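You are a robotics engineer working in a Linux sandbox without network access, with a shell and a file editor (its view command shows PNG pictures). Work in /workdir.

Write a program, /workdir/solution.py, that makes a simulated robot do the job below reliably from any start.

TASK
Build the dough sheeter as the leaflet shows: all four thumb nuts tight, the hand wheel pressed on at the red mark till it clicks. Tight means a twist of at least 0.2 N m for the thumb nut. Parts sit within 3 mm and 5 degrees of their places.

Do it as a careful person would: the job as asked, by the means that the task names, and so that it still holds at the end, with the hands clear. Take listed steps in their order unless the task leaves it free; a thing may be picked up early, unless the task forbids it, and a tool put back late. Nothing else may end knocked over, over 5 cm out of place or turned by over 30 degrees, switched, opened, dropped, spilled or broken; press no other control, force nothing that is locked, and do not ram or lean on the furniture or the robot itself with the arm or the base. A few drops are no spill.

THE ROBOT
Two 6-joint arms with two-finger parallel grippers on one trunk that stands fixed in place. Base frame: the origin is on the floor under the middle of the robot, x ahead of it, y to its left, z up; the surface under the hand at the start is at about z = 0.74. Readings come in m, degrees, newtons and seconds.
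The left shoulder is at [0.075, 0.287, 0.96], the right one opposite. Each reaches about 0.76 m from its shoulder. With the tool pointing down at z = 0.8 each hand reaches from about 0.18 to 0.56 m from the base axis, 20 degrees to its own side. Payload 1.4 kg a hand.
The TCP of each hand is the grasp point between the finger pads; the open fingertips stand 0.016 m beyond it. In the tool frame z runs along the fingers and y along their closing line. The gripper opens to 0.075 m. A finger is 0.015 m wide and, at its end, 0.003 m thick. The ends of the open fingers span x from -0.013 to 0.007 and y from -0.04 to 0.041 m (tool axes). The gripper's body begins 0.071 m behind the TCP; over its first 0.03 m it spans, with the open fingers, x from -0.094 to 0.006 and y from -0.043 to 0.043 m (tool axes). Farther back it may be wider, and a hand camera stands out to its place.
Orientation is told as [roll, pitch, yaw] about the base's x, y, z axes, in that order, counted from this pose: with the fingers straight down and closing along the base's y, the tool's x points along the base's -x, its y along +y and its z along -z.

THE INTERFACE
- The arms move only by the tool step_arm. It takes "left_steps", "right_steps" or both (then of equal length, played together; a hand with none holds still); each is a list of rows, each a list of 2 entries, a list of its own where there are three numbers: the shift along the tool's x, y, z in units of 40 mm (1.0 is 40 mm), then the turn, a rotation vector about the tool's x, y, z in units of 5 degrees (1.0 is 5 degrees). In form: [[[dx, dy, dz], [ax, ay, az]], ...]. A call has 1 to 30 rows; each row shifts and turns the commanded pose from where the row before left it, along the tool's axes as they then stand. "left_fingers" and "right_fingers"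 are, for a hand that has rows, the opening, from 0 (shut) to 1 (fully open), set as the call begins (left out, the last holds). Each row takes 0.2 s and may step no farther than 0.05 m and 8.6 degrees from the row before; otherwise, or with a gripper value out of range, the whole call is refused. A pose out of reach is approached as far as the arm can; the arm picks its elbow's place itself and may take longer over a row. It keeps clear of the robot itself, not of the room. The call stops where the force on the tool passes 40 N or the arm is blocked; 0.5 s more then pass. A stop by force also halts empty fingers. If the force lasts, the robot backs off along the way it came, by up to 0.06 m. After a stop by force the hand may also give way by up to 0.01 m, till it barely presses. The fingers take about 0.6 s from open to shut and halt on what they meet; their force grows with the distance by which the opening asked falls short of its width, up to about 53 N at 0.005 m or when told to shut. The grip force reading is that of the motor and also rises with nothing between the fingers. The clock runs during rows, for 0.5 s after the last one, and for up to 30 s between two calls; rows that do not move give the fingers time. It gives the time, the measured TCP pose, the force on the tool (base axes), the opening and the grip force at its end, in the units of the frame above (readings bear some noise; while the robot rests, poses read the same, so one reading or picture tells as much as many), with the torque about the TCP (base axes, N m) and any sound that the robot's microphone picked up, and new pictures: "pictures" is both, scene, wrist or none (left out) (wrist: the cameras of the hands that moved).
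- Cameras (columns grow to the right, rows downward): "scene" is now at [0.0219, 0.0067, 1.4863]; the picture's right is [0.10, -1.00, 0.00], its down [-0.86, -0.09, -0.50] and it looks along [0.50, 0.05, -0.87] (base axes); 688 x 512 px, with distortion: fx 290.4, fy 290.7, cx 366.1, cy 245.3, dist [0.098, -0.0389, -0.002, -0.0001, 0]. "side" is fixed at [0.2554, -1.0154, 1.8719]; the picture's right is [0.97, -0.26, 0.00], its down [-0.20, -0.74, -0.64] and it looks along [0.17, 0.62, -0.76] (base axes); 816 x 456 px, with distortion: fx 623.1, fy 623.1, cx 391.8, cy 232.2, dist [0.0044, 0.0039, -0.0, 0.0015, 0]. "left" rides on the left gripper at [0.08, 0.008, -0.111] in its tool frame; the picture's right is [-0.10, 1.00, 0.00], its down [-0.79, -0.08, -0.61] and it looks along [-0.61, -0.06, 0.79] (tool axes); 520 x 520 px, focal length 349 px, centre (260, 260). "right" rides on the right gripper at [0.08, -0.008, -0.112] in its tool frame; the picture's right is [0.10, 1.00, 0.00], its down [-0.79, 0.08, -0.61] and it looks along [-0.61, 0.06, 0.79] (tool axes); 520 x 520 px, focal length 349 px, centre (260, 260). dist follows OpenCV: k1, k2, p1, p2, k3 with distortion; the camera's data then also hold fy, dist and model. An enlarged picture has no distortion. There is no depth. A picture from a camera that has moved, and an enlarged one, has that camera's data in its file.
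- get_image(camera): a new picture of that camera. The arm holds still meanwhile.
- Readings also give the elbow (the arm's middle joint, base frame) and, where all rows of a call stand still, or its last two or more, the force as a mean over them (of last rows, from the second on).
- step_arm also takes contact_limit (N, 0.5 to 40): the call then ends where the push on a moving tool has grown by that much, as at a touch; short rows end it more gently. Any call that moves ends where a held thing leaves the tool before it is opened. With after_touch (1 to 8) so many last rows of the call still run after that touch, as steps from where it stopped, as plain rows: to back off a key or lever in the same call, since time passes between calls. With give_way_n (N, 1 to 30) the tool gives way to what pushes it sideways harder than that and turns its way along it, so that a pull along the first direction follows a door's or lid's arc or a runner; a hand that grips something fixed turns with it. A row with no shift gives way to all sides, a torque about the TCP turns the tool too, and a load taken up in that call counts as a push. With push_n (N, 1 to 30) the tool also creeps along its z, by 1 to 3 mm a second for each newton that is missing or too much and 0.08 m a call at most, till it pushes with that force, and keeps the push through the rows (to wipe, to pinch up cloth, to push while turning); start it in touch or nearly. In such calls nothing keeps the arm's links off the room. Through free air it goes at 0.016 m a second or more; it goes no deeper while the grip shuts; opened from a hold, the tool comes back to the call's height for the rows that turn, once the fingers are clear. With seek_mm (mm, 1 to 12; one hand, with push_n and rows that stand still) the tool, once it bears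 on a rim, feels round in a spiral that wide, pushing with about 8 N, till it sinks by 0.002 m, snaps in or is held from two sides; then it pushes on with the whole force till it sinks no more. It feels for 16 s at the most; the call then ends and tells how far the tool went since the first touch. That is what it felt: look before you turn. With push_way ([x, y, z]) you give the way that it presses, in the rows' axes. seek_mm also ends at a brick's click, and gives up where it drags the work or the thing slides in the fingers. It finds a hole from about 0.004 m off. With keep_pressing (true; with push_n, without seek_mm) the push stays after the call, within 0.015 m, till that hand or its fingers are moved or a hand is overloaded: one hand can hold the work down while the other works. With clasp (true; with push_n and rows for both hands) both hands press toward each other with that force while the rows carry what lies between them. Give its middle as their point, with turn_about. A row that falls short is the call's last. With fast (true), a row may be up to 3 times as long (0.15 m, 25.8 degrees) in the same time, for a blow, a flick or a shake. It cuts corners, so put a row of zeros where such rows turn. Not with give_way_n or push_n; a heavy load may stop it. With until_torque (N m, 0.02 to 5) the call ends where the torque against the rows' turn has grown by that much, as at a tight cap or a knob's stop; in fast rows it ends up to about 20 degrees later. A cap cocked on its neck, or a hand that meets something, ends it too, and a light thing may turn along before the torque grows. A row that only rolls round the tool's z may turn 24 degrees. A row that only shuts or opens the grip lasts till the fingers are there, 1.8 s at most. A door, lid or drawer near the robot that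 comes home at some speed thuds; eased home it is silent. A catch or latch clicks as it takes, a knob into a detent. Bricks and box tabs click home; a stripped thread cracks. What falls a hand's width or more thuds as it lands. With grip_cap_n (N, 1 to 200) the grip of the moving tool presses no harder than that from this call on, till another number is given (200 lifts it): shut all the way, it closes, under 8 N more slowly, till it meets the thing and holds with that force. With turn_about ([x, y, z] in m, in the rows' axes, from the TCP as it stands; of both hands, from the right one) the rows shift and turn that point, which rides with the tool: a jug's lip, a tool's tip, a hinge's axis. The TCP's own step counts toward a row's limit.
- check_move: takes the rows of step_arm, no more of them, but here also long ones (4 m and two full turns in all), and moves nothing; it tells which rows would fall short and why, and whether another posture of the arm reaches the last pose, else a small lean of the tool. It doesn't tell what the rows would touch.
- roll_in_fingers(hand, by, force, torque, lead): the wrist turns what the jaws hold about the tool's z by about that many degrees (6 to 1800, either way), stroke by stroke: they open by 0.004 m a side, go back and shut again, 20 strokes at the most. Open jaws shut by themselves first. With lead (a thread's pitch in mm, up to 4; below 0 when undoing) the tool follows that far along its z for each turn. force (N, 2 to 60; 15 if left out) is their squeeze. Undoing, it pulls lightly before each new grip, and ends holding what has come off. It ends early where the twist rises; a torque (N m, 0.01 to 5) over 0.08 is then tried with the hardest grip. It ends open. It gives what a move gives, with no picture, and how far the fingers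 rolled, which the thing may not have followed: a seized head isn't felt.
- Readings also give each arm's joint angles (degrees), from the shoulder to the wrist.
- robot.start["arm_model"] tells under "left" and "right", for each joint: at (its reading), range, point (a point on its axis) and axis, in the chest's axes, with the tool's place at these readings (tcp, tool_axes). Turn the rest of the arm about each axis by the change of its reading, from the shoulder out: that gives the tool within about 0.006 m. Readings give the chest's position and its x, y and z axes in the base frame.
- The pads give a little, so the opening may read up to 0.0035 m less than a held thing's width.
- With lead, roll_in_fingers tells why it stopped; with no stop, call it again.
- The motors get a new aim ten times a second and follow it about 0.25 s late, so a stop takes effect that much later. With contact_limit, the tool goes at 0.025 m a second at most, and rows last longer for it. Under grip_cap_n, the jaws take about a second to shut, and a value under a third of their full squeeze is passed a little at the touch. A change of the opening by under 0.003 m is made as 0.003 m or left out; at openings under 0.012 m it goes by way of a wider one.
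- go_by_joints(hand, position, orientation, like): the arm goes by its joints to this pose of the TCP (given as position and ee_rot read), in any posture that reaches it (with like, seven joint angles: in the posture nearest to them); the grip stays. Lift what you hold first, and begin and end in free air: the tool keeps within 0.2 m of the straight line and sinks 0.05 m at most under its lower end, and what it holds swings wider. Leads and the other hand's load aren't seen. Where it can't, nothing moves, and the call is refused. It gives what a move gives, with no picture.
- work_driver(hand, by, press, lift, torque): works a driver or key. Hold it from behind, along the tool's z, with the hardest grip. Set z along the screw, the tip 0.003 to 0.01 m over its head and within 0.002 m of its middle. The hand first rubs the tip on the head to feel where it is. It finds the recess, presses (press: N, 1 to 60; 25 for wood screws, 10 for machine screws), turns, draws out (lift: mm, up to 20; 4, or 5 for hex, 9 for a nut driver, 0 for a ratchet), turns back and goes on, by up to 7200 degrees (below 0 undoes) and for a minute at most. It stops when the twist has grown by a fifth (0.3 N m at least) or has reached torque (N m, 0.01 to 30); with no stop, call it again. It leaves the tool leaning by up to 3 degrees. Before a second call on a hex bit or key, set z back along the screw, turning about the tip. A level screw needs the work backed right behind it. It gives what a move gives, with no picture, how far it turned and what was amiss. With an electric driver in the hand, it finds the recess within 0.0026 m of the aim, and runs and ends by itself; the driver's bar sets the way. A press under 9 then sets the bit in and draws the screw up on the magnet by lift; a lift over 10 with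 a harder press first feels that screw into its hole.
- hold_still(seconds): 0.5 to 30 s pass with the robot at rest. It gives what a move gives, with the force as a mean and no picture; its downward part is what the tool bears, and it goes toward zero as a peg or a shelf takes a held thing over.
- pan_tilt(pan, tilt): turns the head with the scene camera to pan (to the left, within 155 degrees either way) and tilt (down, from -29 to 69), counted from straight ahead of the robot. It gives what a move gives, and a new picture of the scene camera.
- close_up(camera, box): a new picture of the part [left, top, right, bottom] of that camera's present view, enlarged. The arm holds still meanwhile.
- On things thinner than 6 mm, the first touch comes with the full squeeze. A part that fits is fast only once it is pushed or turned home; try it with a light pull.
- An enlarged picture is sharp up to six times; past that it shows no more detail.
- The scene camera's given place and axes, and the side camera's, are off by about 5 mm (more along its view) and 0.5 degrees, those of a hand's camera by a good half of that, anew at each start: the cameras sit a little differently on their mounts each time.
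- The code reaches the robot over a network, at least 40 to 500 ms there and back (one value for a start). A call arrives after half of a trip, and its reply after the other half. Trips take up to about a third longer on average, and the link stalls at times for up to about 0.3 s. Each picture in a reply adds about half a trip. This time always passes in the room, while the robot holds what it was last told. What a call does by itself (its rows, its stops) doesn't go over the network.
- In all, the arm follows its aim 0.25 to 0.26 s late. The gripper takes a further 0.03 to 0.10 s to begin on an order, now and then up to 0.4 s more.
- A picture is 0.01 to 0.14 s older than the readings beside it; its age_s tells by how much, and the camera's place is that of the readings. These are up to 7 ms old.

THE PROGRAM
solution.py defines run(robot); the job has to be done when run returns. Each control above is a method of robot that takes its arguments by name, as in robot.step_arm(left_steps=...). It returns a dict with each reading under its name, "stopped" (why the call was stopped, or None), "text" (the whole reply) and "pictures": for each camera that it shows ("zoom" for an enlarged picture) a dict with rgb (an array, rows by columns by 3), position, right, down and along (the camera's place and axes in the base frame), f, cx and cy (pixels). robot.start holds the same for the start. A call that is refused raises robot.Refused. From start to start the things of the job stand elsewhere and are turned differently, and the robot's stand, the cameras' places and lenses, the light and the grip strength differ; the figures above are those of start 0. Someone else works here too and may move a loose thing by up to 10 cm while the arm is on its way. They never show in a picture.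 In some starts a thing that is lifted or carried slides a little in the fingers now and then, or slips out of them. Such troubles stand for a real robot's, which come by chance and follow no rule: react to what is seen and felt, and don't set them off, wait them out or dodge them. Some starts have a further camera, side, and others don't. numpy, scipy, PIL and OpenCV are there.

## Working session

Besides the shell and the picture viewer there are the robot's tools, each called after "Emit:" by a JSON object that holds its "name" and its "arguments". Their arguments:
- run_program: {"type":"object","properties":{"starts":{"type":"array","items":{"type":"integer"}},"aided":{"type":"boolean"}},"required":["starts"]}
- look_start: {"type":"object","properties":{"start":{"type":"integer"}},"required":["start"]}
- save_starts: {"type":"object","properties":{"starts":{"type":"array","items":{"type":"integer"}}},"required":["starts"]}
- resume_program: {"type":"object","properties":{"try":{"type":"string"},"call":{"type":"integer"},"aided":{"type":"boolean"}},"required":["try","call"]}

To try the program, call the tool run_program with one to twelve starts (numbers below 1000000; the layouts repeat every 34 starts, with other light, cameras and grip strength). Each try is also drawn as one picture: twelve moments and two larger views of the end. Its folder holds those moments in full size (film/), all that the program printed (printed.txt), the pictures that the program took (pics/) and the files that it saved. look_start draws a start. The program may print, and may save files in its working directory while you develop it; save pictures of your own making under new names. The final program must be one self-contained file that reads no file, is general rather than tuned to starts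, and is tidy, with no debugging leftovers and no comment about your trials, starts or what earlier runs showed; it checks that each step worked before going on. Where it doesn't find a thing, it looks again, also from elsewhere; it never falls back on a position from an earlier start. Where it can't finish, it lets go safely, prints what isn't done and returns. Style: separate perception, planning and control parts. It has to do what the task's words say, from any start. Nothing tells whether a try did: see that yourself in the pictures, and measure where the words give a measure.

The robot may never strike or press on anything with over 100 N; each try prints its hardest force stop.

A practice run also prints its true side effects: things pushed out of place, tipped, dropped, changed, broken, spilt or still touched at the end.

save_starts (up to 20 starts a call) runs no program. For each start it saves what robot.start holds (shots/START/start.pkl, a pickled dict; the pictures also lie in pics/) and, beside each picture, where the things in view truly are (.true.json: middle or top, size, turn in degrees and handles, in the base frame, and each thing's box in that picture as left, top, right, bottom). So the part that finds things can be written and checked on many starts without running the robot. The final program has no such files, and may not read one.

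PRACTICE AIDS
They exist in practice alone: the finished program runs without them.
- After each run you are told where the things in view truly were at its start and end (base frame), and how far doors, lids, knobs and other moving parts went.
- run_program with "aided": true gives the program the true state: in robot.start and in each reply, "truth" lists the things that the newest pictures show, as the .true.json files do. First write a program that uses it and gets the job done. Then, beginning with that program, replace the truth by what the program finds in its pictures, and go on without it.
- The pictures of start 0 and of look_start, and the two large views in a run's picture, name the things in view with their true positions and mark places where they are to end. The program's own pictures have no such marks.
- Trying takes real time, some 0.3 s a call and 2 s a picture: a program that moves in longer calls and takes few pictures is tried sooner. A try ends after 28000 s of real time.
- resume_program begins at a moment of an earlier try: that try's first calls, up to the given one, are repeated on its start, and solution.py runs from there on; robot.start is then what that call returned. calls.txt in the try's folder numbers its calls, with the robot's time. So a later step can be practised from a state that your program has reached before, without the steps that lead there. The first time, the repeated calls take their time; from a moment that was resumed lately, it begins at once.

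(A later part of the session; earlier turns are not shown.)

```bash
cd /workdir; cat src/b_parts.py src/j_steps.py
```

```text
# ======================================================================================
# The kit: shapes (long side along x, foot at z = 0) and places on the base
# ======================================================================================

CORNERS = list(itertools.product((-1, 1), (-1, 1)))
ROLLERS = ('plain', 'drive')
PLATE_TOP = 12
STUD_X, STUD_Y, STUD_TOP = 28, 105, 128
POST_X, POST_Y, POST_TOP, PIN_TOP = 56, 55, 52, 60


def base_shape():
    shape = Shape(3).box(-89.6, 89.6, -129.5, 129.5, 0, 10.5).box(-87, 87, -127, 127, 0, PLATE_TOP, False)
    shape.rectangle(-82, -50, -125.5, -93.5, PLATE_TOP)
    shape.spacing = 1.5 * MM
    for a, b in CORNERS:
        shape.cylinder((a * POST_X, b * POST_Y, PLATE_TOP), 11, POST_TOP - PLATE_TOP - 0.3, rings=(1,))
        shape.cylinder((a * POST_X, b * POST_Y, POST_TOP), 3.9, PIN_TOP - POST_TOP - 2, rings=())
        shape.cylinder((a * STUD_X, b * STUD_Y, PLATE_TOP), 5, 108 - PLATE_TOP, rings=())
        shape.cylinder((a * STUD_X, b * STUD_Y, 109), 4, STUD_TOP - 110, rings=())
        shape.ring((a * STUD_X, b * STUD_Y, STUD_TOP), 3)
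    return shape


def block_shape():
    shape = Shape(1.5).box(-40, 40, -12, 12, 0, 21, False).rectangle(-40, 40, -12, 12, 0)
    for a in (-1, 1):
        shape.box(*sorted((a * 7.8, a * 40)), -12, 12, 0, 36, False).ring((a * STUD_X, 0, 36), 5.2).ring((a * STUD_X, 0, 0), 5.4)
        shape.loop([(a * 8.2, -12, 36), (a * 40, -12, 36), (a * 40, 12, 36), (a * 8.2, 12, 36)])
        shape.line((-4, a * 12, 21), (4, a * 12, 21))
        for b in (-12, 12):
            shape.line((a * 40, b, 0), (a * 40, b, 36)).line((a * 7.8, b, 26), (a * 7.8, b, 34)).line((a * 4, b, 21), (a * 7.5, b, 24.5))
    return shape


def bar_shape(height):
    shape = Shape(1.5).box(-39.8, 39.8, -11.8, 11.8, 0.25, height - 0.25)
    for x, z in itertools.product((-STUD_X, STUD_X), (0, height)):
        shape.ring((x, 0, z), 5.4)
    return shape


def board_shape():
    shape = Shape(2).box(-85, 85, -29, 29, 0, 8, False).rectangle(-85, 85, -29, 29, 0.3)
    for a in (-1, 1):
        lip = sorted((a * 85, a * 77.2))
        shape.box(*lip, -29, 29, 8, 18, False).rectangle(*lip, -29, 29, 17.7)
        shape.ring((a * POST_Y, 0, 7.9), 4.4).ring((a * POST_Y, 0, 0.1), 4.4)
        shape.line((a * 77.2, -29, 8), (a * 77.2, 29, 8)).line((-77, a * 29, 7.8), (77, a * 29, 7.8))
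        for b in (-29, 29):
            shape.line((a * 85, b, 0), (a * 85, b, 18))
    return shape


def guard_shape():
    shape = Shape(2.5).box(-120, 120, -42, 42, 0.2, 3.8).box(-44.3, 44.3, -7.9, 7.9, 4, 27)
    for a, b in CORNERS:
        shape.ring((a * STUD_Y, b * STUD_X, 4), 5.3).ring((a * STUD_Y, b * STUD_X, 0), 5.3)
    return shape


def nut_shape():
    return Shape(1.5).cylinder((0, 0, 4), 13.1, 10).cylinder((0, 0, 0), 8.3, 4, rings=(0,)).ring((0, 0, 14), 4).ring((0, 0, 0), 4.2)


def roller_shape(driven):
    """A roller's origin lies on its axis; the red collar is at +x."""
    shape = Shape(2.5).cylinder((-90.5, 0, 0), 20, 181, 0).cylinder((-120.5, 0, 0), 6.9, 30, 0, rings=(0,))
    shape.cylinder((90.5, 0, 0), 6.9, 30, 0, rings=() if driven else (1,))
    if driven:
        shape.cylinder((120.5, 0, 0), 10.8, 9, 0).cylinder((129.5, 0, 0), 6.9, 19.5, 0, rings=(1,))
    return shape


def wheel_shape():
    shape = Shape(2).ring((0, 0, 10.6), 49.1).ring((0, 0, 2), 49.9).ring((0, 0, 10.6), 39).ring((0, 0, 2), 39)
    shape.cylinder((0, 0, 0), 13.5, 25.3, rings=(1,)).cylinder((44, 0, 16), 8.2, 27, rings=(1,))
    for k, side in itertools.product(range(3), (-4.5, 4.5)):
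        shape.line(rot_z(k * 120 * DEG) @ (15, side, 8.3), rot_z(k * 120 * DEG) @ (38, side, 8.3))
    shape.box(0, 40, -4.4, 4.4, 1, 8.2, False)
    return shape.hoop(44.5, 5.2, 1, 11)


def cradle_shape():
    shape = Shape(3).box(-60, 60, -64, 64, 0, 6, False)
    for y in (-61, -18, 18, 61):
        shape.box(-60, 60, y - 3, y + 3, 0, 14, False)
    return shape


def leaflet_shape():
    """The leaflet's face; it stands on its -x edge and leans back."""
    return Shape(6).box(0, 298, -210, 210, -3, 0, False).rectangle(0, 298, -210, 210, 0)


LEAFLET_LEAN = frame((0, 0, 2 * MM), rot_y(-60 * DEG))
SHAPES = {'base': base_shape(), 'cradle': cradle_shape(), 'block': block_shape(), 'spacer': bar_shape(8), 'clamp': bar_shape(16),
          'board': board_shape(), 'guard': guard_shape(), 'nut': nut_shape(), 'wheel': wheel_shape(),
          'plain': roller_shape(False), 'drive': roller_shape(True), 'leaflet': leaflet_shape()}


def all_of(first, second):
    return (first[:, None] @ second).reshape(-1, 4, 4)


# The poses in which a part looks and serves the same.
EITHER_END, ANY_ROLL = spins(2, (0, 180)), spins(0, range(0, 360, 6))
ALIKE = {'block': EITHER_END, 'board': EITHER_END, 'guard': EITHER_END, 'wheel': spins(2, (0,)), 'nut': spins(2, range(0, 360, 6)),
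         'plain': all_of(EITHER_END, ANY_ROLL), 'drive': ANY_ROLL,
         **{bar: all_of(EITHER_END, frame(SHAPES[bar].middle) @ spins(0, (0, 180)) @ frame(-SHAPES[bar].middle)) for bar in ('spacer', 'clamp')}}

# The ways in which a part can lie on the table: how many quarter turns each is from upright, and the part's rotation then.
ON_SIDE, ON_END, UPSIDE_DOWN = rot_x(90 * DEG), rot_y(90 * DEG), rot_x(180 * DEG)
FACES = {kind: [(0, np.eye(3))] for kind in ALIKE}
FACES['block'] += [(1, ON_SIDE), (1, ON_END), (2, UPSIDE_DOWN)]
FACES['spacer'] += [(1, ON_END), (2, ON_SIDE)]
FACES['clamp'] += [(1, ON_END), (2, ON_SIDE)]
FACES['nut'] += [(1, ON_SIDE), (2, UPSIDE_DOWN)]
FACES['board'] += [(1, ON_SIDE), (2, UPSIDE_DOWN)]


def grounded(kind, rot, place=(0, 0), height=0.0):
    """The pose of a part so rotated that touches the level of height, with its middle over a place."""
    shape = SHAPES[kind]
    return frame(np.r_[place - (rot @ shape.middle)[:2], height - (shape.skin @ rot[2]).min()], rot)


def nearest_rest(kind, pose):
    """For a part in any pose: the quarter turns of the face that is most downward, the like pose that goes by that
    face, and the pose that the part takes when it is laid flat on the table on that face."""
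    alike, ups = pose @ ALIKE[kind], np.array([rot[2] for _, rot in FACES[kind]])
    k, face = np.unravel_index(np.argmax(alike[:, 2, :3] @ ups.T), (len(alike), len(ups)))
    rot = alike[k, :3, :3]
    level = turn_between(rot @ ups[face], UP) @ rot
    return FACES[kind][face][0], alike[k], grounded(kind, level, carry(pose, SHAPES[kind].middle)[:2], TABLE_Z)


# ======================================================================================
# The job
# ======================================================================================

SEATED_TORQUE, LEAST_TORQUE, TIGHT_TORQUE, TIGHTENING_STEP = 0.13, 0.25, 0.4, 5 * DEG
SHAFT_END = 19 * MM
MOST_MOVES, MOST_SETBACKS, EASY_PULL = 30, 7, 4
PECK, PECK_GAP = 10 * MM, 3.5 * MM
PECK_SPOTS = [[(0, 0)] + [(1.8 * MM, a) for a in (0, 180, 60, 240, 120, 300)],
              [(3.3 * MM, a) for a in (0, 180, 30, 210, 150, 330, 60, 240, 120, 300, 90, 270)],
              [(1.6 * MM, a) for a in (30, 210, 150, 330, 90, 270)]]


class Job(Workshop):
    """The steps of the leaflet, and what is done when one of them goes wrong."""

    def peck_around(self, arm, way, spots):
        """From where the held part has met something, tries the tool at spots across way; tells if it went in."""
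        met = arm.pose
        arm.settle(shifted(met, -PECK_GAP * way), 0.8 * MM, 2)
        beyond = PECK - (met - arm.pose)[:3, 3] @ way
        for k, spot in enumerate(spots):
            aside = spot - arm.pose[:3, 3]
            arm.nudge([-PECK / 2 * way * (k > 0)] * 2 + [aside - (aside @ way) * way] + [PECK / 3 * way] * 3)
            if (arm.pose - met)[:3, 3] @ way > max(0.45 * beyond, 2.3 * MM):
                return True
        arm.nudge([-PECK / 2 * way] * 2)
        return False

    def work_in(self, arm, goal, way, meets, stop):
        """Brings the held part along way till it is short of goal by stop; its counterpart begins short of goal by meets.

        Gives the goal, put right across way by where the part has gone in.
        """
        def miss():
            return (arm.pose @ arm.grip - goal)[:3, 3]

        for spots in PECK_SPOTS:
            self.align(arm, shifted(goal, -(meets + 4 * MM) * way))
            arm.glide(shifted(goal, -stop * way) @ inverse(arm.grip), 0.15, contact_limit=15)
            view = self.look(arm, touching=True)
            short, enough, slope = -miss() @ way, (meets + stop) / 2, (arm.pose @ arm.grip - goal)[2, 0]
            if arm.part.kind in ROLLERS and abs(slope) > 1.7 * DEG:  # the higher end has met a block
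                goal, enough = goal @ frame((-1.5 * MM * np.sign(slope), 0, 0)), 0
            elif short > enough:
                ray = unit((arm.pose @ arm.grip - view.pose)[:3, 3])
                deeper = np.clip(short - meets + 0.5 * MM, -2 * MM, 2 * MM) / max(ray @ way, 0.6)
                middle, across = arm.pose[:3, 3] - miss() - deeper * ray, unit(ray - (ray @ way) * way)
                if not self.peck_around(arm, way, [middle + radius * rot_of(angle * DEG * way) @ across for radius, angle in spots]):
                    continue
                self.look(arm, touching=True)
                enough = max(enough, min(short, meets + MM) - 3 * MM)
            if -miss() @ way <= enough:
                return shifted(goal, miss() - (miss() @ way) * way)
            arm.glide(shifted(arm.pose, -PECK * way))
        raise Setback('the part does not go in')

    def lower_onto(self, arm, seat, leg):
        """Lowers the held part onto its studs or pins, or into its notches."""
        top = {'board': PIN_TOP, 'plain': 68, 'drive': 112}.get(seat.kind, STUD_TOP)
        meets = self.world.base.at[2] + top * MM - leg.goal[2, 3]
        self.travel(arm, arm.model.joints_for(shifted(leg.goal, seat.entry) @ inverse(arm.grip))[0])
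        if seat.entry[2] > meets + 0.02:
            self.look(arm)
            arm.glide(shifted(leg.goal, (meets + 8 * MM) * UP) @ inverse(arm.grip))
        first, *deeper = [h for h in (meets - 11 * MM, meets - 45 * MM) if h > leg.drop + 4 * MM] + [leg.drop]
        self.slide_down(arm, seat, self.work_in(arm, leg.goal, -UP, meets, first), deeper)

    def slide_down(self, arm, seat, goal, heights):
        """Takes a part that is on its way in down to these heights above goal, lets it go and sees that it is seated."""
        part = arm.part
        for height in heights:
            for _ in range(3):
                stopped = arm.glide(shifted(goal, height * UP) @ inverse(arm.grip), 0.15, contact_limit=15)
                self.look(arm, touching=True)
                if not stopped and (arm.pose @ arm.grip - goal)[2, 3] < height + 5 * MM:
                    break
        self.let_go(arm, min(self.world.base.pose @ seat.poses, key=lambda pose: gap_between(pose, goal)[1]), 'mounted')
        self.lift(arm)
        if self.look(arm, part if part.kind in ROLLERS else None).shares.get(part, 0) < FOUND_SHARE:
            self.check_seated(part)
        if seated_pose(self.world.base, seat, part) is None:
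            part.state = 'lost'
            raise Setback('the part is off its seat')

    def ease(self, part, seat, goal):
        """Grips a part that has jammed on its studs and sets it level; one that no hand gets at is left to the nuts."""
        leg = self.planner(part).easing_leg(goal)
        if leg is None:
            part.pose, part.state = goal, 'mounted'
            return
        part.failures.append(leg)
        arm = self.use(leg.hand)
        if self.take(arm, part, leg):
            self.slide_down(arm, seat, shifted(goal, (part.pose - goal)[:3, 3] * (1, 1, 0)), [leg.drop + MM, leg.drop - MM])

    def check_seated(self, part):
        """Has the head take a look at a part that was let go over its seat."""
        for arm in self.arms.values():
            self.park(arm)
        view = self.head_view(part.at, 0.21)
        if place_camera(view, self.world.standing(), (), HeadEye.DOUBT, part) and view.shares.get(part, 1) < FOUND_SHARE:
            part.state = 'lost'
            raise Setback('the part is not in its seat')

    def tighten(self, arm, nut, angle):
        """With the hardest grip, turns a nut on by small steps, by that angle at most; gives the twist that it took."""
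        arm.set_opening(0)
        torques = [0.0]
        while len(torques) * TIGHTENING_STEP < angle and np.mean(torques[-2:]) < TIGHT_TORQUE:
            if len(torques) > 3 and max(torques) < SEATED_TORQUE:
                break
            arm.turn_about(nut.at, -TIGHTENING_STEP)
            torques.append(arm.reads('torque')[2])
        arm.set_opening(NUT_OPENING)
        return np.convolve(torques, (0.5, 0.5)).max()

    def screw_down(self, nut, seat):
        """Runs a nut that sits on its stud down with a light grip, stroke by stroke, and tightens it."""
        top = (self.world.base.pose @ seat.poses[0])[:3, 3]
        stroke = plan_stroke(self.planner(nut), top, self.busy)
        if stroke is None:
            raise Setback('no hand can turn the nut')
        arm = self.use(stroke.hand)

        def arc(first, last, shift=np.zeros(3)):
            angles = span(first, last, 20 * DEG)
            return np.array([frame(nut.at + shift * k / (len(angles) - 1), rot_z(-a)) @ stroke.start for k, a in enumerate(angles)])

        for pose in arc(stroke.angle, 0)[[0, -1]]:
            self.hover(arm, pose, (0.025, 0.015), NUT_OPENING)
            self.look(arm)
        arm.glide(arc(0, 0)[0], 0.2)
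        self.look(arm)
        arm.settle(arc(0, 0)[0], 0.7 * MM, 2)
        descent, run, twists = THREAD_PITCH * stroke.angle / (2 * np.pi), top[2] - nut.at[2], []
        seated = run > 0.85 * THREAD_LENGTH
        while run < 1.6 * THREAD_LENGTH:
            if seated and run > 0.7 * THREAD_LENGTH:
                arm.settle(arc(0, 0)[0], 0.7 * MM, 2)
                twists.append(self.tighten(arm, nut, min(stroke.angle, 50 * DEG)))
                if twists[-1] > 0.85 * TIGHT_TORQUE or sum(twist > LEAST_TORQUE for twist in twists) > 1:
                    nut.pose = frame(top - THREAD_LENGTH * UP, nut.pose[:3, :3])
                    self.lift(arm)
                    return self.look(arm)
                arm.settle(arc(0, 0)[0], 0.7 * MM, 3)
                if twists[-1] > LEAST_TORQUE:
                    continue
            drift, sink = (arm.pose - arc(0, 0)[0])[:3, 3], np.clip(THREAD_LENGTH - run, 0, descent) * UP
            stopped = arm.twirl(arc(0, stroke.angle, -sink), NUT_PINCH)
            if stopped or arm.reads('grasp_force') < 5:
                raise Setback(stopped or 'the fingers miss the nut')
            nut.pose, run = shifted(nut.pose, -sink), run + descent
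            seated = arm.reads('torque')[2] > SEATED_TORQUE or run > 1.1 * THREAD_LENGTH
            arm.twirl(arc(stroke.angle, 0, -0.4 * drift), NUT_OPENING)
        raise Setback('the nut does not get tight')

    def press_on(self, arm, seat, leg):
        """Slides the held wheel onto the shaft and presses till it clicks."""
        entry = self.world.base.pose[:3, :3] @ seat.entry
        way = -unit(entry)
        self.travel(arm, arm.model.joints_for(shifted(leg.goal, entry) @ inverse(arm.grip))[0])
        goal = self.work_in(arm, leg.goal, way, SHAFT_END, 7 * MM)
        self.link.heard = ''
        for _ in range(3):
            arm.glide(goal @ inverse(arm.grip), 0.1)
            pushes = 0
            while pushes < 20 and not self.link.heard:
                pushes += 1
                if arm.nudge([2 * MM * way, 0 * way]):
                    pushes = 0
                    break
            if pushes:
                arm.nudge([-2 * MM * way] * pushes)
            if self.link.heard:
                break
        else:
            raise Setback('the wheel does not click')
        self.look(arm, touching=True)
        arm.settle(goal @ inverse(arm.grip), 0.7 * MM, 2)
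        self.let_go(arm, leg.goal, 'mounted', FINGER_GAP)
        arm.glide(shifted(arm.pose, -0.035 * way))
        self.look(arm)

    def carry_out(self, part, leg, seat):
        """Takes a part and brings it where the leg ends."""
        arm = self.use(leg.hand)
        try:
            if not self.take(arm, part, leg):
                return
            self.pick_up(arm)
            if not leg.final:
                self.put_down(arm, leg.goal)
            elif seat.kind == 'wheel':
                self.press_on(arm, seat, arm.leg)
            else:
                self.lower_onto(arm, seat, arm.leg)
        except Setback:
            if part.state != 'lost':
                part.failures.append(leg)
            raise

    def free(self, part, seat):
        """Draws a part to where a hand can take it, or first moves away a loose part that is in its way."""
        planner = self.planner(part)
        pull, at_hand = plan_pull(planner), any(np.isfinite(planner.picks(hand, part.pose)[0]).any() for hand in SIDE)
        if at_hand or pull is None or pull.cost > EASY_PULL:
            move = plan_clearing(self.world, self.models, part, seat, -np.inf if at_hand else pull.cost if pull else np.inf)
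            if move:
                return self.carry_out(*move, None)
        if pull is None:
            raise Setback('no hand gets at the part')
        self.drag(part, pull)

    def advance(self, seat):
        """Brings a part one leg nearer to its seat; one that has fallen goes first."""
        parts = self.world.of_kind(seat.kind, 'loose')
        parts = [part for part in parts if part.askew] or parts
        if not parts:
            raise Setback('the part is not to be seen')
        for part in parts:
            goal = pose_below(self.world.base, seat, part)
            if goal is not None:
                return self.ease(part, seat, goal)
        legs = [(part, leg) for part in parts for leg in [self.planner(part).next_leg(seat)] if leg]
        if legs:
            self.carry_out(*min(legs, key=lambda pair: pair[1].cost), seat)
        elif any(np.isfinite(self.planner(parts[0]).mounts(hand, seat)[0]).any() for hand in SIDE):
            self.free(min(parts, key=lambda part: min(np.linalg.norm(part.at - arm_root(hand)) for hand in SIDE)), seat)
        else:
            raise Setback('no hand gets at the seat')

    def withdraw(self):
        """Puts back what a hand still holds and takes the hands clear."""
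        for arm in self.arms.values():
            if arm.part:
                self.lay_aside(arm)
            elif not self.is_parked(arm):
                if arm.opening > 3 * MM and arm.reads('grasp_force') > 10:
                    arm.set_opening(arm.opening + FINGER_GAP)
                self.lift(arm)
            self.park(arm)

    def complete(self, seat):
        """Does one step of the leaflet, with fresh looks and new tries where it goes wrong; tells if it is done."""
        before, setbacks, upset = self.world.assembly(), 0, False
        for _ in range(MOST_MOVES):
            try:
                if upset:
                    self.withdraw()
                    self.survey(seat if len(self.world.assembly()) == len(before) else None)
                    upset = False
                placed = [part for part in self.world.assembly() if part not in before]
                if not placed:
                    self.advance(seat)
                    continue
                if seat.kind == 'nut':
                    self.screw_down(placed[0], seat)
                return True
            except TROUBLES as setback:
                print(f'{seat.name}: {setback}')
                setbacks, upset = setbacks + 1, True
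                if setbacks > MOST_SETBACKS:
                    break
        return False

    def prepare(self):
        """Finds the base and all parts; what the head does not find is looked for with the hands."""
        self.clear_view()
        self.survey()
        if self.world.unseen():
            self.survey()
        if not self.world.of_kind('base'):
            raise Setback('the base is not to be seen')
        for kind, count in self.world.unseen().items():
            for _ in range(count):
                self.world.add(kind, self.world.base.pose).state = 'lost'
        if self.world.lost():
            self.survey()

    def finish(self):
        """Leaves the hands empty and clear."""
        for _ in range(3):
            try:
                return self.withdraw()
            except TROUBLES as setback:
                print(f'taking the hands clear: {setback}')


def run(robot):
    job, steps = Job(robot), leaflet_steps()
    undone = list(steps)
    try:
        job.prepare()
        for seat in steps:
            if job.complete(seat):
                undone = [other for other in undone if other is not seat]
            elif seat.kind != 'nut':
                break
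    except TROUBLES as setback:
        print(setback)
    job.finish()
    print('Not done: ' + ', '.join(seat.name for seat in undone) if undone else 'The sheeter is built.')
```

```bash
cd /workdir; cat src/g_plan.py
```

```text
# ======================================================================================
# Planning: free space, grasps, and the way of a part to its seat
# ======================================================================================

class Terrain:
    """Height maps of what stands on the table, one for each of several margins."""

    CELL = 2 * MM
    CORNER, CELLS = np.array([-0.1, -0.9]), np.array([560, 930])
    MARGINS = np.array([0, 2, 4, 6, 10, 16]) * MM
    MARGIN_COSTS = np.array([4, 1.6, 0.7, 0.3, 0.1, 0])

    def __init__(self, parts):
        top = np.zeros(self.CELLS.prod(), np.float32)
        for part in parts:
            points = carry(part.pose, part.shape.skin)
            np.maximum.at(top, self.cells(points), points[:, 2].astype(np.float32))
        top, maps = top.reshape(self.CELLS), []
        for k in range(int(round(self.MARGINS[-1] / self.CELL)) + 1):
            if np.isclose(self.MARGINS, k * self.CELL).any():
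                maps.append(top.ravel() + np.float32(k * self.CELL))
            top = cv2.dilate(top, cv2.getStructuringElement(cv2.MORPH_CROSS if k % 2 else cv2.MORPH_RECT, (3, 3)))
        self.maps = np.array(maps)

    def cells(self, points):
        cell = np.clip(((points[..., :2] - self.CORNER) / self.CELL).astype(np.int32), 0, self.CELLS - 1)
        return cell[..., 0] * self.CELLS[1] + cell[..., 1]

    def lifts(self, points):
        """How far each set of points has to rise to keep each of the margins."""
        cells, heights = self.cells(points), points[..., 2].astype(np.float32)
        return np.stack([(top[cells] - heights).max(-1) for top in self.maps], -1)

    def hand_lifts(self, model, q, opening, load=None, sag=0.0):
        """The same for an arm at sets of joint angles, with its wrist lower by sag; only fingers and load may near the table."""
        chain, hand = model.chain(q), hand_points(model.hand, int(round(opening / MM)))
        local = hand if load is None else np.vstack([hand, load])
        points = local @ chain.tool[:, :3, :3].transpose(0, 2, 1) + chain.tool[:, None, :3, 3]
        elbow, knuckle, centre = (chain.pivots[:, k] for k in (2, 3, 4))
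        links = np.stack([centre, (centre + knuckle) / 2] + [knuckle + k * (elbow - knuckle) for k in np.linspace(0, 0.7, 6)], 1)
        links = (links[:, :, None] + (LINK_RADIUS - self.MARGINS[-1]) * BALL[BALL[:, 2] < 0] - sag * UP).reshape(len(q), -1, 3)
        under = np.maximum(self.maps[-1][self.cells(links)], TABLE_Z + self.MARGINS[-1])
        heights = points[:, :len(hand), 2] - TABLE_Z
        bulk = np.maximum((under - links[..., 2]).max(1), 2 * MM - heights[:, hand[:, 2] < -0.04].min(1))
        least = np.maximum(bulk[:, None] + self.MARGINS, -heights.min(1)[:, None])
        points[..., 2] -= sag * np.clip(local[:, 2] / WRIST_TO_TCP[2], 0, 1)
        return np.maximum(self.lifts(points), least)


def joint_path(waypoints, step):
    pieces = [np.linspace(a, b, max(1, int(np.ceil(np.abs(b - a).max() / step))), endpoint=False)
              for a, b in zip(waypoints, waypoints[1:])]
    return np.vstack(pieces + [waypoints[-1]])


def low_way(model, terrain, start, end, opening, load):
    """The joint angles along which a load gets nearest to end without rising, so that it cannot fall far."""
    tool = model.chain(joint_path([start, end], 1.5 * DEG)).tool
    heights = (load @ tool[:, 2, :3].T + tool[:, 2, 3]).min(0)
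    if heights[-1] < heights[0] + 0.02:
        return [start]
    tool[:, 2, 3] -= heights - heights[0]
    q, room = model.joints_for(tool)
    blocked = (terrain.hand_lifts(model, q, opening, load)[:, -2] > 0) | (room < 0.1) | (np.linspace(0, 1, len(q)) > 0.8)
    return [start, *q[1:max(np.argmax(blocked) - 2, 0)]]


def plan_route(model, terrain, start, end, opening, load=None):
    """Joint waypoints from start to end; the arm swings up about its shoulder as far as it takes to stay clear."""
    def raised(q, angle):
        return np.clip(q + angle * DEG * np.array([0, -1, 0, 1, 0, 0]), JOINT_LOW + 3 * DEG, JOINT_HIGH - 3 * DEG) if angle else q

    def margins(q):
        level = (terrain.hand_lifts(model, q, opening, load) <= 0).sum(1)
        return np.r_[-MM, Terrain.MARGINS][level]

    ends = np.array([start, end])
    at_ends, places = margins(ends), model.chain(ends).tool[:, :3, 3]
    best = np.inf, None
    for a, b in sorted(itertools.product((0, 3, 6, 10, 15, 22, 32), repeat=2), key=lambda pair: sum(pair) + max(pair)):
        waypoints = [start, raised(start, a), raised(end, b), end]
        q = joint_path(waypoints, 1.5 * DEG)
        tool = model.chain(q).tool
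        away = np.linalg.norm(tool[:, None, :3, 3] - places, axis=2)
        wanted = np.minimum((at_ends + np.maximum(away - 0.015, 0) * 0.15).min(1), 10 * MM)
        kept = margins(q)
        short = (wanted - 1.9 * MM - kept).max() if (kept >= 0)[away.min(1) > 0.01].all() else np.inf
        if load is not None:
            heights = (load @ tool[:, 2, :3].T + tool[:, 2, 3]).min(0) - TABLE_Z
            short = max(short, (np.minimum(min(heights[0], heights[-1]) - MM, 12 * MM) - heights).max())
        if short <= 0:
            return waypoints
        best = min(best, (short, waypoints), key=lambda result: result[0])
    return best[1]


# A grasp: the tool's pose in the part's frame, the width between the pads, a cost, and whether it is firm enough to mount by.
Grasp = collections.namedtuple('Grasp', 'pose width cost firm')
FINGER_GAP, RELEASE_GAP = 14 * MM, 7 * MM
TILTS, STEEP_TILTS = (-20, -10, 0, 10, 18, 25, 31, 36, 41), (-45, -30, -10, 10, 25, 36, 41, 45)
PAD = np.array([(x, 0, z) for z in range(-20, 17) for x in range(int(np.interp(z, (-20, 1, 16), (-34, -17, -4))), 9)]) * MM


def pinch(x, y, low, high, yaw, tilt):
    """The tool's pose with its lowest point at height low, and the middle of the pads' part below high over x, y (mm)."""
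    rot = tool_turned(yaw * DEG, tilt * DEG)
    pad = PAD @ rot.T
    lowest = pad[:, 2].min()
    middle = pad[pad[:, 2] - lowest <= (high - low) * MM].mean(0)
    return frame((x * MM - middle[0], y * MM - middle[1], low * MM - lowest), rot)


@functools.lru_cache(None)
def grasps_of(kind):
    found = []

    def add(places, low, high, width, yaws=(0, 180), tilts=TILTS, firm=True, lean=0):
        for (x, y, cost), yaw, tilt in itertools.product(places, yaws, tilts):
            pose = frame(rot=rot_x(lean * DEG)) @ pinch(x, y, low, high, yaw, tilt)
            hand = hand_points('left', round(min(width + FINGER_GAP / MM, FULL_OPENING / MM)))
            if SHAPES[kind].distance(carry(pose, hand[hand[:, 2] < 0])).min() > 3 * MM:
                found.append(Grasp(pose, width * MM, cost + 0.4 * (tilt / 30) ** 2 + 0.6 * (lean / 30) ** 2, firm))

    if kind == 'block':
        add([(-16, 0, 0), (16, 0, 0), (-27, 0, 0.8), (27, 0, 0.8)], 20, 36, 24)
        add([(-24, 0, 1.5), (24, 0, 1.5)], 25, 36, 32.2, (-90, 90), STEEP_TILTS, firm=False)
    elif kind in ('spacer', 'clamp'):
        add([(0, 0, 0), (-13, 0, 0.6), (13, 0, 0.6)], *((1.3, 8) if kind == 'spacer' else (3.5, 16)), 24)
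    elif kind == 'board':
        add([(0, 0, 0), (-12, 0, 0.4), (12, 0, 0.4)], 1.3, 8, 58)
        for end in (-81, 81):
            add([(end, 0, 1), (end, -14, 1.5), (end, 14, 1.5)], 9.3, 18, 7.8, (-90, 90), STEEP_TILTS, firm=False)
    elif kind == 'guard':
        add([(0, 0, 0), (-15, 0, 0.6), (15, 0, 0.6)], 8, 27, 15.8)
    elif kind in ROLLERS:
        for lean in (-20, -10, 0, 10, 20):
            add([(0, 0, 0), (-12, 0, 0.6), (12, 0, 0.6)], -9, 5, 40, tilts=(-15, 0, 12, 22, 30), lean=lean)
    elif kind == 'nut':
        add([(0, 0, 0)], 3.5, 14, 26.2, (0,))
    elif kind == 'wheel':
        add([(0, 0, 0)], 12.5, 25, 27, range(0, 360, 15), (-30, -20, -10, 0, 10, 20, 30, 38))
    return found


# Where the pads can bear on a part that lies askew: the closing axis, the width, and the middles' x, y and z (mm).
GRIP_SITES = {'block': [(1, 24, (-28, -17, 17, 28), (0,), (9, 18, 27)), (0, 32.2, (-24, 24), (-5, 0, 5), (30,)), (2, 36, (-17, 17), (-6, 6), (18,))],
              'spacer': [(1, 24, (-32, -15, 0, 15, 32), (0,), (1.5, 6.5)), (2, 8, (-35, -15, 0, 15, 35), (-6, 6), (4,))],
              'clamp': [(1, 24, (-32, -15, 0, 15, 32), (0,), (5, 11)), (2, 16, (-35, -15, 0, 15, 35), (-6, 6), (8,))],
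              'board': [(1, 58, (-40, 0, 40), (0,), (1.5, 6.5)), (0, 7.8, (-81, 81), (-20, 0, 20), (13.5,)), (2, 8, (0,), (-22, 22), (4,))],
              'guard': [(1, 15.8, (-25, 0, 25), (0,), (14, 21)), (2, 3.8, (-60, 0, 60), (-35, 35), (2,))],
              'nut': [(1, 26.2, (0,), (0,), (6, 9, 12))],
              'plain': [(1, 40, (-60, -30, 30, 60), (0,), (-3,))], 'drive': [(1, 40, (-60, -30, 30, 60), (0,), (-3,))], 'wheel': []}
PAD_MIDDLE = np.array([2, 0, 11]) * MM


@functools.lru_cache(None)
def all_round_grasps(kind):
    """Grasps from all sides, for turning a part over or freeing it."""
    found, shape = [], SHAPES[kind]
    for axis, width, *places in GRIP_SITES[kind]:
        hand = hand_points('left', round(min(width + FINGER_GAP / MM, FULL_OPENING / MM)))
        hand = hand[hand[:, 2] > -0.06]
        for place, sign, angle in itertools.product(itertools.product(*places), (-1, 1), range(0, 360, 6)):
            rot = turn_between(np.eye(3)[1], np.eye(3)[axis]) @ rot_y(angle * DEG) @ rot_z((sign - 1) * 90 * DEG)
            pose = frame(np.array(place) * MM, rot) @ frame(-PAD_MIDDLE)
            if (shape.distance(carry(pose, hand)) - 1.5 * MM * (hand[:, 2] < 0)).min() > 1.5 * MM:
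                found.append(Grasp(pose, width * MM, 1 + np.linalg.norm(np.array(place) * MM - shape.middle) / 0.06, False))
    return found


def way_out(poses):
    """The most upward direction in which open fingers at these poses slide off what lies between them."""
    return unit(UP - poses[..., 2:3, 1] * poses[..., :3, 1])


# A seat: the poses on the base that a part may end in, the way (base axes) to where it waits before it goes in,
# how far above the seat it may be let go, to slide down the studs, and by which angles it may lean then.
Seat = collections.namedtuple('Seat', 'name kind poses entry drop leans')
THREAD_LENGTH, THREAD_PITCH = 8 * MM, 1.25 * MM
ON_STUDS = ('block', 'spacer', 'clamp', 'guard')


def seat(name, kind, at, yaw, alike, entry, drop=0, leans=(0,)):
    pose = frame(np.array(at) * MM, rot_z(yaw * DEG))
    return Seat(name, kind, np.array([pose @ other for other in alike]), np.array(entry) * MM, drop * MM, np.array(leans))


def seated_pose(base, seat, part):
    """The pose of the seat that a part has, if it is in that seat."""
    pairs = itertools.product(base.pose @ seat.poses, part.pose @ ALIKE[part.kind])
    return next((a for a, b in pairs if np.abs(a - b)[:3, 3].max() < 3.5 * MM and np.abs(a - b)[:3, :3].max() < 0.1), None)


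def pose_below(base, seat, part):
    """The pose of the seat that a part can slide into, if it has jammed on the studs above it."""
    for pose in base.pose @ seat.poses if seat.kind in ON_STUDS else ():
        miss = part.pose - pose
        if np.abs(miss[:2, 3]).max() < 6 * MM and np.abs(miss[:3, :3]).max() < 0.25 and -3 * MM < miss[2, 3] < seat.entry[2] - 12 * MM:
            return pose
    return None


def leaflet_steps():
    """The seats in the leaflet's order; the red mark lies on the base's -y side."""
    either = spins(2, (0, 180))
    rolled = spins(0, range(-40, 41, 10))

    def on_studs(name, kind, height, drop):
        return [seat(f'{name} {where}', kind, (0, side * STUD_Y, height), 0, either, (0, 0, STUD_TOP + 9 - height), drop)
                for side, where in ((1, 'away from the red mark'), (-1, 'at the red mark'))]

    upright = [frame(rot=rot_x(90 * DEG)) @ spin for spin in spins(2, range(-90, 270, 15))]
    return [*on_studs('lower bearing block', 'block', 12, 40),
            seat('plain roller', 'plain', (0, 0, 40), -90, [a @ b for a in either for b in rolled], (0, 0, 106)),
            *[seat(f'{where} dough board', 'board', (side * POST_X, 0, POST_TOP), 90, either, (0, 0, 24), 2, range(-15, 16, 3))
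              for side, where in ((1, 'far'), (-1, 'near'))],
            *on_studs('gap spacer', 'spacer', 48, 32), *on_studs('upper bearing block', 'block', 56, 8),
            seat('drive roller', 'drive', (0, 0, 84), -90, rolled, (0, 0, 62)),
            *on_studs('clamp bar', 'clamp', 92, 14),
            seat('roller guard', 'guard', (0, 0, 108), 90, either, (0, 0, 30)),
            *[seat(f'thumb nut {k + 1}', 'nut', (a * STUD_X, b * STUD_Y, 120), 0, spins(2, range(0, 360, 15)), (0, 0, 18), 2)
              for k, (a, b) in enumerate(((1, 1), (-1, -1), (1, -1), (-1, 1)))],
            seat('hand wheel', 'wheel', (0, -130, 84), 0, upright, (0, -32, 0))]


# One leg of a part's way: a hand takes it by a grasp and brings it to goal, its seat or else a spot on the table.
Leg = collections.namedtuple('Leg', 'cost hand grasp lying goal drop final')
LIFT, ROOM, SAFE_INLAND = 35 * MM, 0.12, 0.13


class Planner:
    """Chooses hands and grasps for bringing one part to its seat, straight or by way of a free spot on the table."""

    def __init__(self, world, models, part, without=(), grasps=None):
        self.world, self.models, self.part = world, models, part
        self.terrain = Terrain([other for other in world.standing(but=part) if other not in without])
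        self.grasps = grasps or grasps_of(part.kind) + (all_round_grasps(part.kind) if part.state == 'loose' and part.askew else [])
        self.poses = np.array([grasp.pose for grasp in self.grasps])
        self.widths = np.array([grasp.width for grasp in self.grasps])
        self.costs = np.array([grasp.cost for grasp in self.grasps])

    def reach_costs(self, hand, poses, *shifts, least=ROOM, sway=0.0):
        """What it costs to reach the poses, also shifted; sway is the cost of an arm that is stretched all the way."""
        joints, rooms = zip(*(self.models[hand].joints_for(poses + frame(shift) - np.eye(4)) for shift in ((0, 0, 0),) + shifts))
        room = np.minimum(np.minimum.reduce(rooms), 1)
        costs = 2 * (1 - room) ** 3 + 0.25 * (1 / np.maximum(room, ROOM) - 1) + sway * unsteadiness(joints[0])
        return np.where(room > least, costs, np.inf)

    def crowd_costs(self, hand, poses, openings, drop=0.0, sag=0.0):
        """What it costs to have the hand so near to other things, and how far above the poses it had best stop."""
        costs, drops = np.full(len(poses), np.inf), np.zeros(len(poses))
        q = self.models[hand].joints_for(poses)[0]
        openings = np.minimum(openings, FULL_OPENING)
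        for opening in np.unique(openings):
            for rows in np.array_split(np.flatnonzero(openings == opening), len(poses) // 200 + 1):
                if len(rows):
                    lifts = np.maximum(self.terrain.hand_lifts(self.models[hand], q[rows], opening, sag=sag), 0)
                    each = np.where(lifts <= drop, Terrain.MARGIN_COSTS + lifts / 0.02, np.inf)
                    costs[rows], drops[rows] = each.min(1), lifts[np.arange(len(rows)), each.argmin(1)]
< truncated lines 262-320 >
        alike = ALIKE[kind][::max(len(ALIKE[kind]) // 4, 1)]
        poses = all_of(np.array([pose for _, pose in tipped]), alike)
        tools, hand = poses[:, None] @ self.poses, hand_points('left', 50)
        hand = hand[(np.abs(hand[:, 1]) < 26 * MM) & (hand[:, 1] > 20 * MM) | (hand[:, 0] > 0.06)]
        heights = tools[..., 2, :3].astype(np.float32) @ hand.T.astype(np.float32) + tools[..., 2, 3:].astype(np.float32)
        body = heights[..., hand[:, 2] < -0.04].min(-1)
        costs = np.where((heights.min(-1) > 0.3 * MM) & (body > 4 * MM) & (np.abs(tools[..., 2, 1]) < 0.1), 0.008 / np.maximum(body, MM), np.inf)
        costs += 0.08 * np.repeat([tip for tip, _ in tipped], len(alike))[:, None]
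        return costs.min(0), poses[costs.argmin(0)]

    def spot_costs(self, spots, usable, lays, count=10):
        """Rough costs of each spot with the best few grasps of each hand: (hand, grasp number, tool poses, costs)."""
        options = []
        for hand, costs in usable.items():
            costs = costs + lays[0]
            for g in np.argsort(costs)[:min(count, np.isfinite(costs).sum())]:
                poses = spots @ (lays[1][g] @ self.poses[g])
                options.append((hand, g, poses, self.reach_costs(hand, poses, LIFT * UP) + costs[g]))
        return options

    def refine(self, options, rows):
        """The best of the options at some of the spots, now with regard to the things around them."""
        costs = np.array([option[3][rows] for option in options])
        for row, (hand, g, poses, _) in zip(costs, options):
            open_ = np.isfinite(row)
            row[open_] += self.crowd_costs(hand, poses[rows][open_], np.full(open_.sum(), self.widths[g] + FINGER_GAP))[0]
        return costs.min(0), costs.argmin(0)

    def by_way_of_table(self, picks, onward, rot, shun=None):
        """The leg that lays the part, on the face that rot gives, on the spot from which it goes on best."""
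        spots, way = self.free_spots()
        way += 1.5 * np.linalg.norm(spots[:, :2, 3] - self.part.at[:2], axis=1)
        if shun is not None:
            away = np.linalg.norm(spots[:, None, :2, 3] - shun[:, :2], axis=2).min(1) > 0.11 + self.part.shape.high[0]
            spots, way = spots[away], way[away]
        lays = self.lays(rot, (0,) if not self.part.askew else (0, -11, 11) if rot[2, 2] < 1 else (0, -11, 11, -22, 22))
        first = self.spot_costs(spots, {hand: pick[0] for hand, pick in picks.items()}, lays)
        second = self.spot_costs(spots, onward, self.lays(rot))
        if not first or not second:
            return None
        rough = np.min([option[3] for option in first], 0) + np.min([option[3] for option in second], 0)
        order = np.argsort(rough + way)[:np.isfinite(rough).sum()]
        rows = np.r_[order[:40], thinned(order[40:], 120)].astype(int)
        if not len(rows):
            return None
        (there, choice), (further, _) = self.refine(first, rows), self.refine(second, rows)
        costs = there + further + way[rows]
        best = np.argmin(costs)
        hand, g = first[choice[best]][:2]
        return Leg(costs[best] + 2, hand, self.grasps[g], picks[hand][1][g], spots[rows[best]] @ lays[1][g], 0, False)

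    def resting_place(self, hand):
        """A pose on a free spot in which a hand can lay the part down by the planner's only grasp, or None."""
        held = {hand: (np.zeros(1), [self.part.pose])}
        legs = (self.by_way_of_table(held, {hand: np.zeros(1)}, rot) for _, rot in FACES[self.part.kind])
        return next((leg.goal for leg in legs if leg), None)

    def easing_leg(self, goal):
        """The leg for a part that is on the studs above goal already; it is let go where it is taken."""
        legs = []
        for hand in SIDE:
            costs, lying = self.picks(hand, self.part.pose)
            g = np.argmin(costs)
            legs.append(Leg(costs[g], hand, self.grasps[g], lying[g], goal, max(self.part.at[2] - goal[2, 3], 0), True))
        return cheapest(legs)

    def next_leg(self, seat, shun=None):
        """The first leg of the best way to the seat, or None where no hand can take the part.

        With shun, the leg only takes the part well away from these points.
        """
        picks = {hand: self.picks(hand, self.part.pose) for hand in SIDE}
        mounts = {hand: self.mounts(hand, seat) for hand in SIDE}
        legs = []
        for hand in SIDE if shun is None else ():
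            (take, lying), (put, goals, drops) = picks[hand], mounts[hand]
            g = np.argmin(take + put)
            legs.append(Leg(take[g] + put[g], hand, self.grasps[g], lying[g], goals[g], drops[g], True))
        onward = {hand: mount[0] + self.costs for hand, mount in mounts.items()}
        least = min(costs.min() for costs in onward.values()) + min(pick[0].min() for pick in picks.values())
        if cheapest(legs) is None or cheapest(legs).cost > least + 2.5 and self.part.kind not in ROLLERS:
            legs.append(self.by_way_of_table(picks, onward, np.eye(3), shun))
        faces, turns = FACES[self.part.kind], nearest_rest(self.part.kind, self.part.pose)[0]
        for count in range(1, turns + 1):
            if cheapest(legs) is None:
                nearer = np.min([self.lays(rot, (0, -11, 11))[0] for less, rot in faces if less < count], 0) + self.costs
                legs += [self.by_way_of_table(picks, dict.fromkeys(SIDE, nearer), rot, shun) for same, rot in faces if same == count]
        return cheapest(legs)


def cheapest(plans, limit=np.inf):
    return min((plan for plan in plans if plan and plan.cost < limit), key=lambda plan: plan.cost, default=None)


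Glance = collections.namedtuple('Glance', 'cost hand joints')


def plan_glance(world, arms, point, height, eyes):
    """A posture, with the fingers above height, from which a hand's camera sees a point from another side than the eyes."""
    terrain, glances = Terrain(world.standing()), []
    rots = np.array([tool_turned(yaw * DEG, tilt * DEG) for yaw in range(0, 360, 20) for tilt in (-20, 0, 20, 40)])
    poses = np.vstack([frames(point - rots @ (0, 0, 1) * (height + more - point[2]) / -rots[:, 2:, 2], rots) for more in (0, 0.04, 0.08)])
    for hand, arm in arms.items():
        q, room = arm.model.joints_for(poses)
        rows = np.flatnonzero(room > 0.3)
        for k in rows[terrain.hand_lifts(arm.model, q[rows], FULL_OPENING)[:, -1] <= 0] if len(rows) else ():
            eye, ball = (poses[k] @ arm.eye.mount)[:3, 3], point + 15 * MM * BALL[::4] * (1, 1, 0.3)
            hidden = np.any([part.shape.hides(carry(inverse(part.pose), eye), carry(inverse(part.pose), ball)) for part in world.standing()], 0)
            alike = max(unit(eye - point) @ unit(other - point) for other in eyes)
            cost = 4 * hidden.mean() + 8 * max(alike - 0.75, 0) + 8 * np.linalg.norm(eye - point) + 1 - min(room[k], 1) + 0.7 * (not arm.calibrated)
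            glances.append(Glance(cost, hand, q[k]))
    return cheapest(glances)


# A stroke for screwing: the hand, the tool's pose on the nut at its start, and the angle by which it then turns clockwise.
Stroke = collections.namedtuple('Stroke', 'cost hand start angle')
NUT_OPENING, NUT_PINCH = 36 * MM, 24.4 * MM


def plan_stroke(planner, top, preferred):
    """The longest easy stroke with which a hand can turn the planner's nut down its stud, from the point top."""
    step, strokes = 10, []
    yaws = spins(2, range(0, -360, -step))
    for hand, grasp in itertools.product(SIDE, planner.grasps):
        poses = frame(top - THREAD_LENGTH * UP) @ yaws @ grasp.pose
        costs = planner.reach_costs(hand, poses, (THREAD_LENGTH + 0.015) * UP)
        rows = np.flatnonzero(np.isfinite(costs))
        costs[rows] += planner.crowd_costs(hand, poses[rows], np.full(len(rows), NUT_OPENING))[0]
        costs = np.tile(costs, 2)
        for first, count in itertools.product(rows, range(4, 21, 2)):
            cost = costs[first:first + count + 1].max() + grasp.cost + 150 / (count * step) + 0.3 * (hand != preferred)
            strokes.append(Stroke(cost, hand, yaws[first] @ grasp.pose, count * step * DEG))
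    return cheapest(strokes)


# A pull: the shut fingers are set down behind an edge of a part or on its top, with the tool at start, pressed down
# with a force and drawn along way; the part is then expected at goal.
Pull = collections.namedtuple('Pull', 'cost hand start press way goal')
PULL_STEP, PULL_STEPS = 10 * MM, 10
HOOK_PRESS, TOP_PRESS, SAG_PER_NEWTON = 3, 8, 4.5 * MM
SMALL_PARTS = ('block', 'spacer', 'clamp', 'nut', 'wheel')


def catches_on(planner, hand):
    """The ways in which the shut fingers can catch the planner's part: cost, tool pose, press, direction, point caught."""
    part, own = planner.part, Terrain([planner.part])
    skin = carry(part.pose, part.shape.sparse_skin)
    low, high = skin[:, :2].min(0) - 0.025, skin[:, :2].max(0) + 0.025
    tips = np.array([(x, y, TABLE_Z) for x in np.arange(low[0], high[0], 4 * MM) for y in np.arange(low[1], high[1], 4 * MM)])
    tips = thinned(tips[own.maps[-1][own.cells(tips)] > TABLE_Z], 1000)
    tops = own.maps[0][own.cells(tips[:, None] + 6 * MM * BALL)]
    fingers = hand_points(hand, 0)[hand_points(hand, 0)[:, 2] > -0.03]
    outward = np.arctan2(*(part.at - arm_root(hand))[1::-1])
    for out, roll in itertools.product((15, 35, 44, 50, 54), (-95, 95)):
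        rot = rot_z(outward) @ rot_y(-out * DEG) @ rot_z(roll * DEG) @ TOOL_DOWN
        points = fingers @ rot.T
        tip = points[points[:, 2] < points[:, 2].min() + 1.5 * MM].mean(0)
        points = tips[:, None] + points - tip
        rest = np.maximum(np.maximum(own.lifts(points), planner.terrain.lifts(points))[:, 1] - Terrain.MARGINS[1], 0)
        points[..., 2] += rest[:, None]
        poses = frames(tips - tip + rest[:, None] * UP, rot)
        costs = 0.3 * planner.reach_costs(hand, poses, least=0)
        on_top = (np.abs(tops - TABLE_Z - rest[:, None]).max(1) < MM) & (out <= 50)
        for turn in range(-180, 180, 30) if out < 20 else range(-45, 46, 15):
            way, across = rot_z(outward + np.pi + turn * DEG)[:, :2].T
            moved = [points + 0.01 * way + side * across for side in (0, -5 * MM, 5 * MM)]
            bites = [own.maps[0][own.cells(p)] - p[..., 2] for p in moved]
            hooked = np.min([bite.max(1) for bite in bites], 0) > 3.5 * MM
            for k in np.flatnonzero(np.isfinite(costs) & hooked):
                yield costs[k] + 0.2 * abs(np.sin(turn * DEG)), poses[k], HOOK_PRESS, way, moved[0][k][bites[0][k] > MM].mean(0)
            for k in np.flatnonzero(np.isfinite(costs) & on_top & ~hooked & (turn == 0)):
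                yield costs[k] + 1.5, poses[k], TOP_PRESS, way, tips[k]


def trailing(part, ways, catches):
    """The poses that a part takes step by step when it is drawn along the table by each of these points."""
    skin = carry(part.pose, part.shape.sparse_skin)
    centre = skin.mean(0)
    spread = np.linalg.norm((skin - centre)[:, :2], axis=1).mean() ** 2
    places, yaws, poses = np.tile(centre, (len(ways), 1)), np.zeros(len(ways)), []
    for _ in range(PULL_STEPS):
        levers = np.cross(UP, np.einsum('nij,nj->ni', turns_about(2, yaws), catches - centre))
        offside = (levers * ways).sum(1)
        turns = PULL_STEP * (offside - np.clip(offside, -3 * MM, 3 * MM)) / (spread + (levers ** 2).sum(1))
        places, yaws = places + PULL_STEP * ways - turns[:, None] * levers, yaws + turns
        poses.append(frames(places, turns_about(2, yaws)) @ shifted(part.pose, -centre))
    return np.stack(poses, 1)


def plan_pull(planner):
    """The pull that best brings the planner's part to where a hand can take it."""
    part, terrain, pulls = planner.part, planner.terrain, []
    skin = thinned(part.shape.sparse_skin, 120)

    def crowding(poses):
        points = skin @ np.swapaxes(poses[..., :3, :3], -1, -2) + poses[..., None, :3, 3]
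        return (terrain.lifts(points) > 0).mean(-1)

    for hand in SIDE:
        catches = thinned(np.array(list(catches_on(planner, hand)), object), 400)
        if not len(catches):
            continue
        ease, starts, presses, ways, points = (np.array(list(column)) for column in catches.T)
        goals = trailing(part, ways, points)
        turned = np.abs(np.arctan2(*np.moveaxis((goals @ inverse(part.pose))[..., 1::-1, 0], -1, 0)))
        crowd = crowding(goals)
        blocked = np.logical_or.accumulate((crowd > max(crowding(part.pose), 0.5)) | (turned > 50 * DEG), 1)
        k, n = np.nonzero(~blocked & (np.arange(PULL_STEPS) > 0))
        room = np.max([model.joints_for(goals[k, n, None] @ thinned(planner.poses, 40))[1].max(1) for model in planner.models.values()], 0)
        costs = ease[k] - np.minimum(room, 1.2) + 1.5 * crowd[k, n] + 0.06 * n + 0.5 * turned[k, n]
        order = np.argsort(costs)
        for best in np.r_[order[:25], thinned(order[25:len(order) // 2], 45)].astype(int):
            way = ways[k[best]] * PULL_STEP * (n[best] + 1)
            path = np.array([shifted(starts[k[best]], share * way + 3 * MM * UP) for share in np.linspace(0, 1, 5)])
            cost = planner.reach_costs(hand, path[-1:], least=0)[0]
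            if np.isfinite(cost):
                cost = costs[best] + 0.5 * planner.crowd_costs(hand, path, np.zeros(len(path)), sag=SAG_PER_NEWTON * presses[k[best]])[0].max()
            if np.isfinite(cost):
                cost += 0.4 * min(7, *(planner.picks(other, goals[k[best], n[best]])[0].min() for other in SIDE))
            pulls.append(Pull(cost, hand, starts[k[best]], int(presses[k[best]]), way, goals[k[best], n[best]]))
    return cheapest(pulls)


def plan_clearing(world, models, part, seat, cost):
    """A loose part that keeps another one from its seat, and a leg that takes it away; cost is that of pulling the other."""
    loose = [other for other in world.standing(but=part) if other.state == 'loose' and other.kind in SMALL_PARTS]
    loose.sort(key=lambda other: np.linalg.norm(other.at - part.at))
    for without in [[other] for other in loose[:3]] + [loose] * bool(loose):
        planner = Planner(world, models, part, without)
        leg = planner.next_leg(seat)
        if leg:
            lane = np.array([part.at, leg.goal[:3, 3]][:2 - leg.final])
        elif cheapest([plan_pull(planner)], cost - 2):
            lane = np.linspace(part.at, min(map(arm_root, SIDE), key=lambda root: np.linalg.norm(root - part.at)), 12)[:6]
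        else:
            continue
        distances = [np.linalg.norm((lane - other.at)[:, :2], axis=1).min() for other in without]
        other = without[np.argmin(distances)]
        if min(distances) < 0.11 + other.shape.high[0]:
            move = Planner(world, models, other).next_leg(next(seat for seat in leaflet_steps() if seat.kind == other.kind), lane)
            if move:
                return other, move
    return None
```

```bash
cd /workdir; cat dev/pic.py; python3 - <<'EOF'
import cv2,numpy as np
r='/workdir/runs/034_start1/ov/'
ims=[cv2.resize(cv2.imread(r+n+'.jpg'),(640,640)) for n in ('207','208','209','210')]
cv2.imwrite('/tmp/a.png',np.vstack([np.hstack(ims[:2]),np.hstack(ims[2:])]))
EOF
```

```text
import cv2,numpy as np,sys
run=sys.argv[1]; W=int(sys.argv[2])
ims=[cv2.imread(f'/workdir/runs/{run}/ov/{k if k[0]=="h" else k.zfill(3)}.jpg') for k in sys.argv[3:]]
ims=[cv2.resize(i,(W,W*i.shape[0]//i.shape[1]),interpolation=cv2.INTER_AREA) for i in ims]
H=int(W*.78); ims=[np.pad(i,((0,max(0,H-i.shape[0])),(0,0),(0,0)))[:H] for i in ims]
if len(ims)%2: ims.append(0*ims[0])
cv2.imwrite('/tmp/a.png',np.vstack([np.hstack(ims[k:k+2]) for k in range(0,len(ims),2)]))
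```

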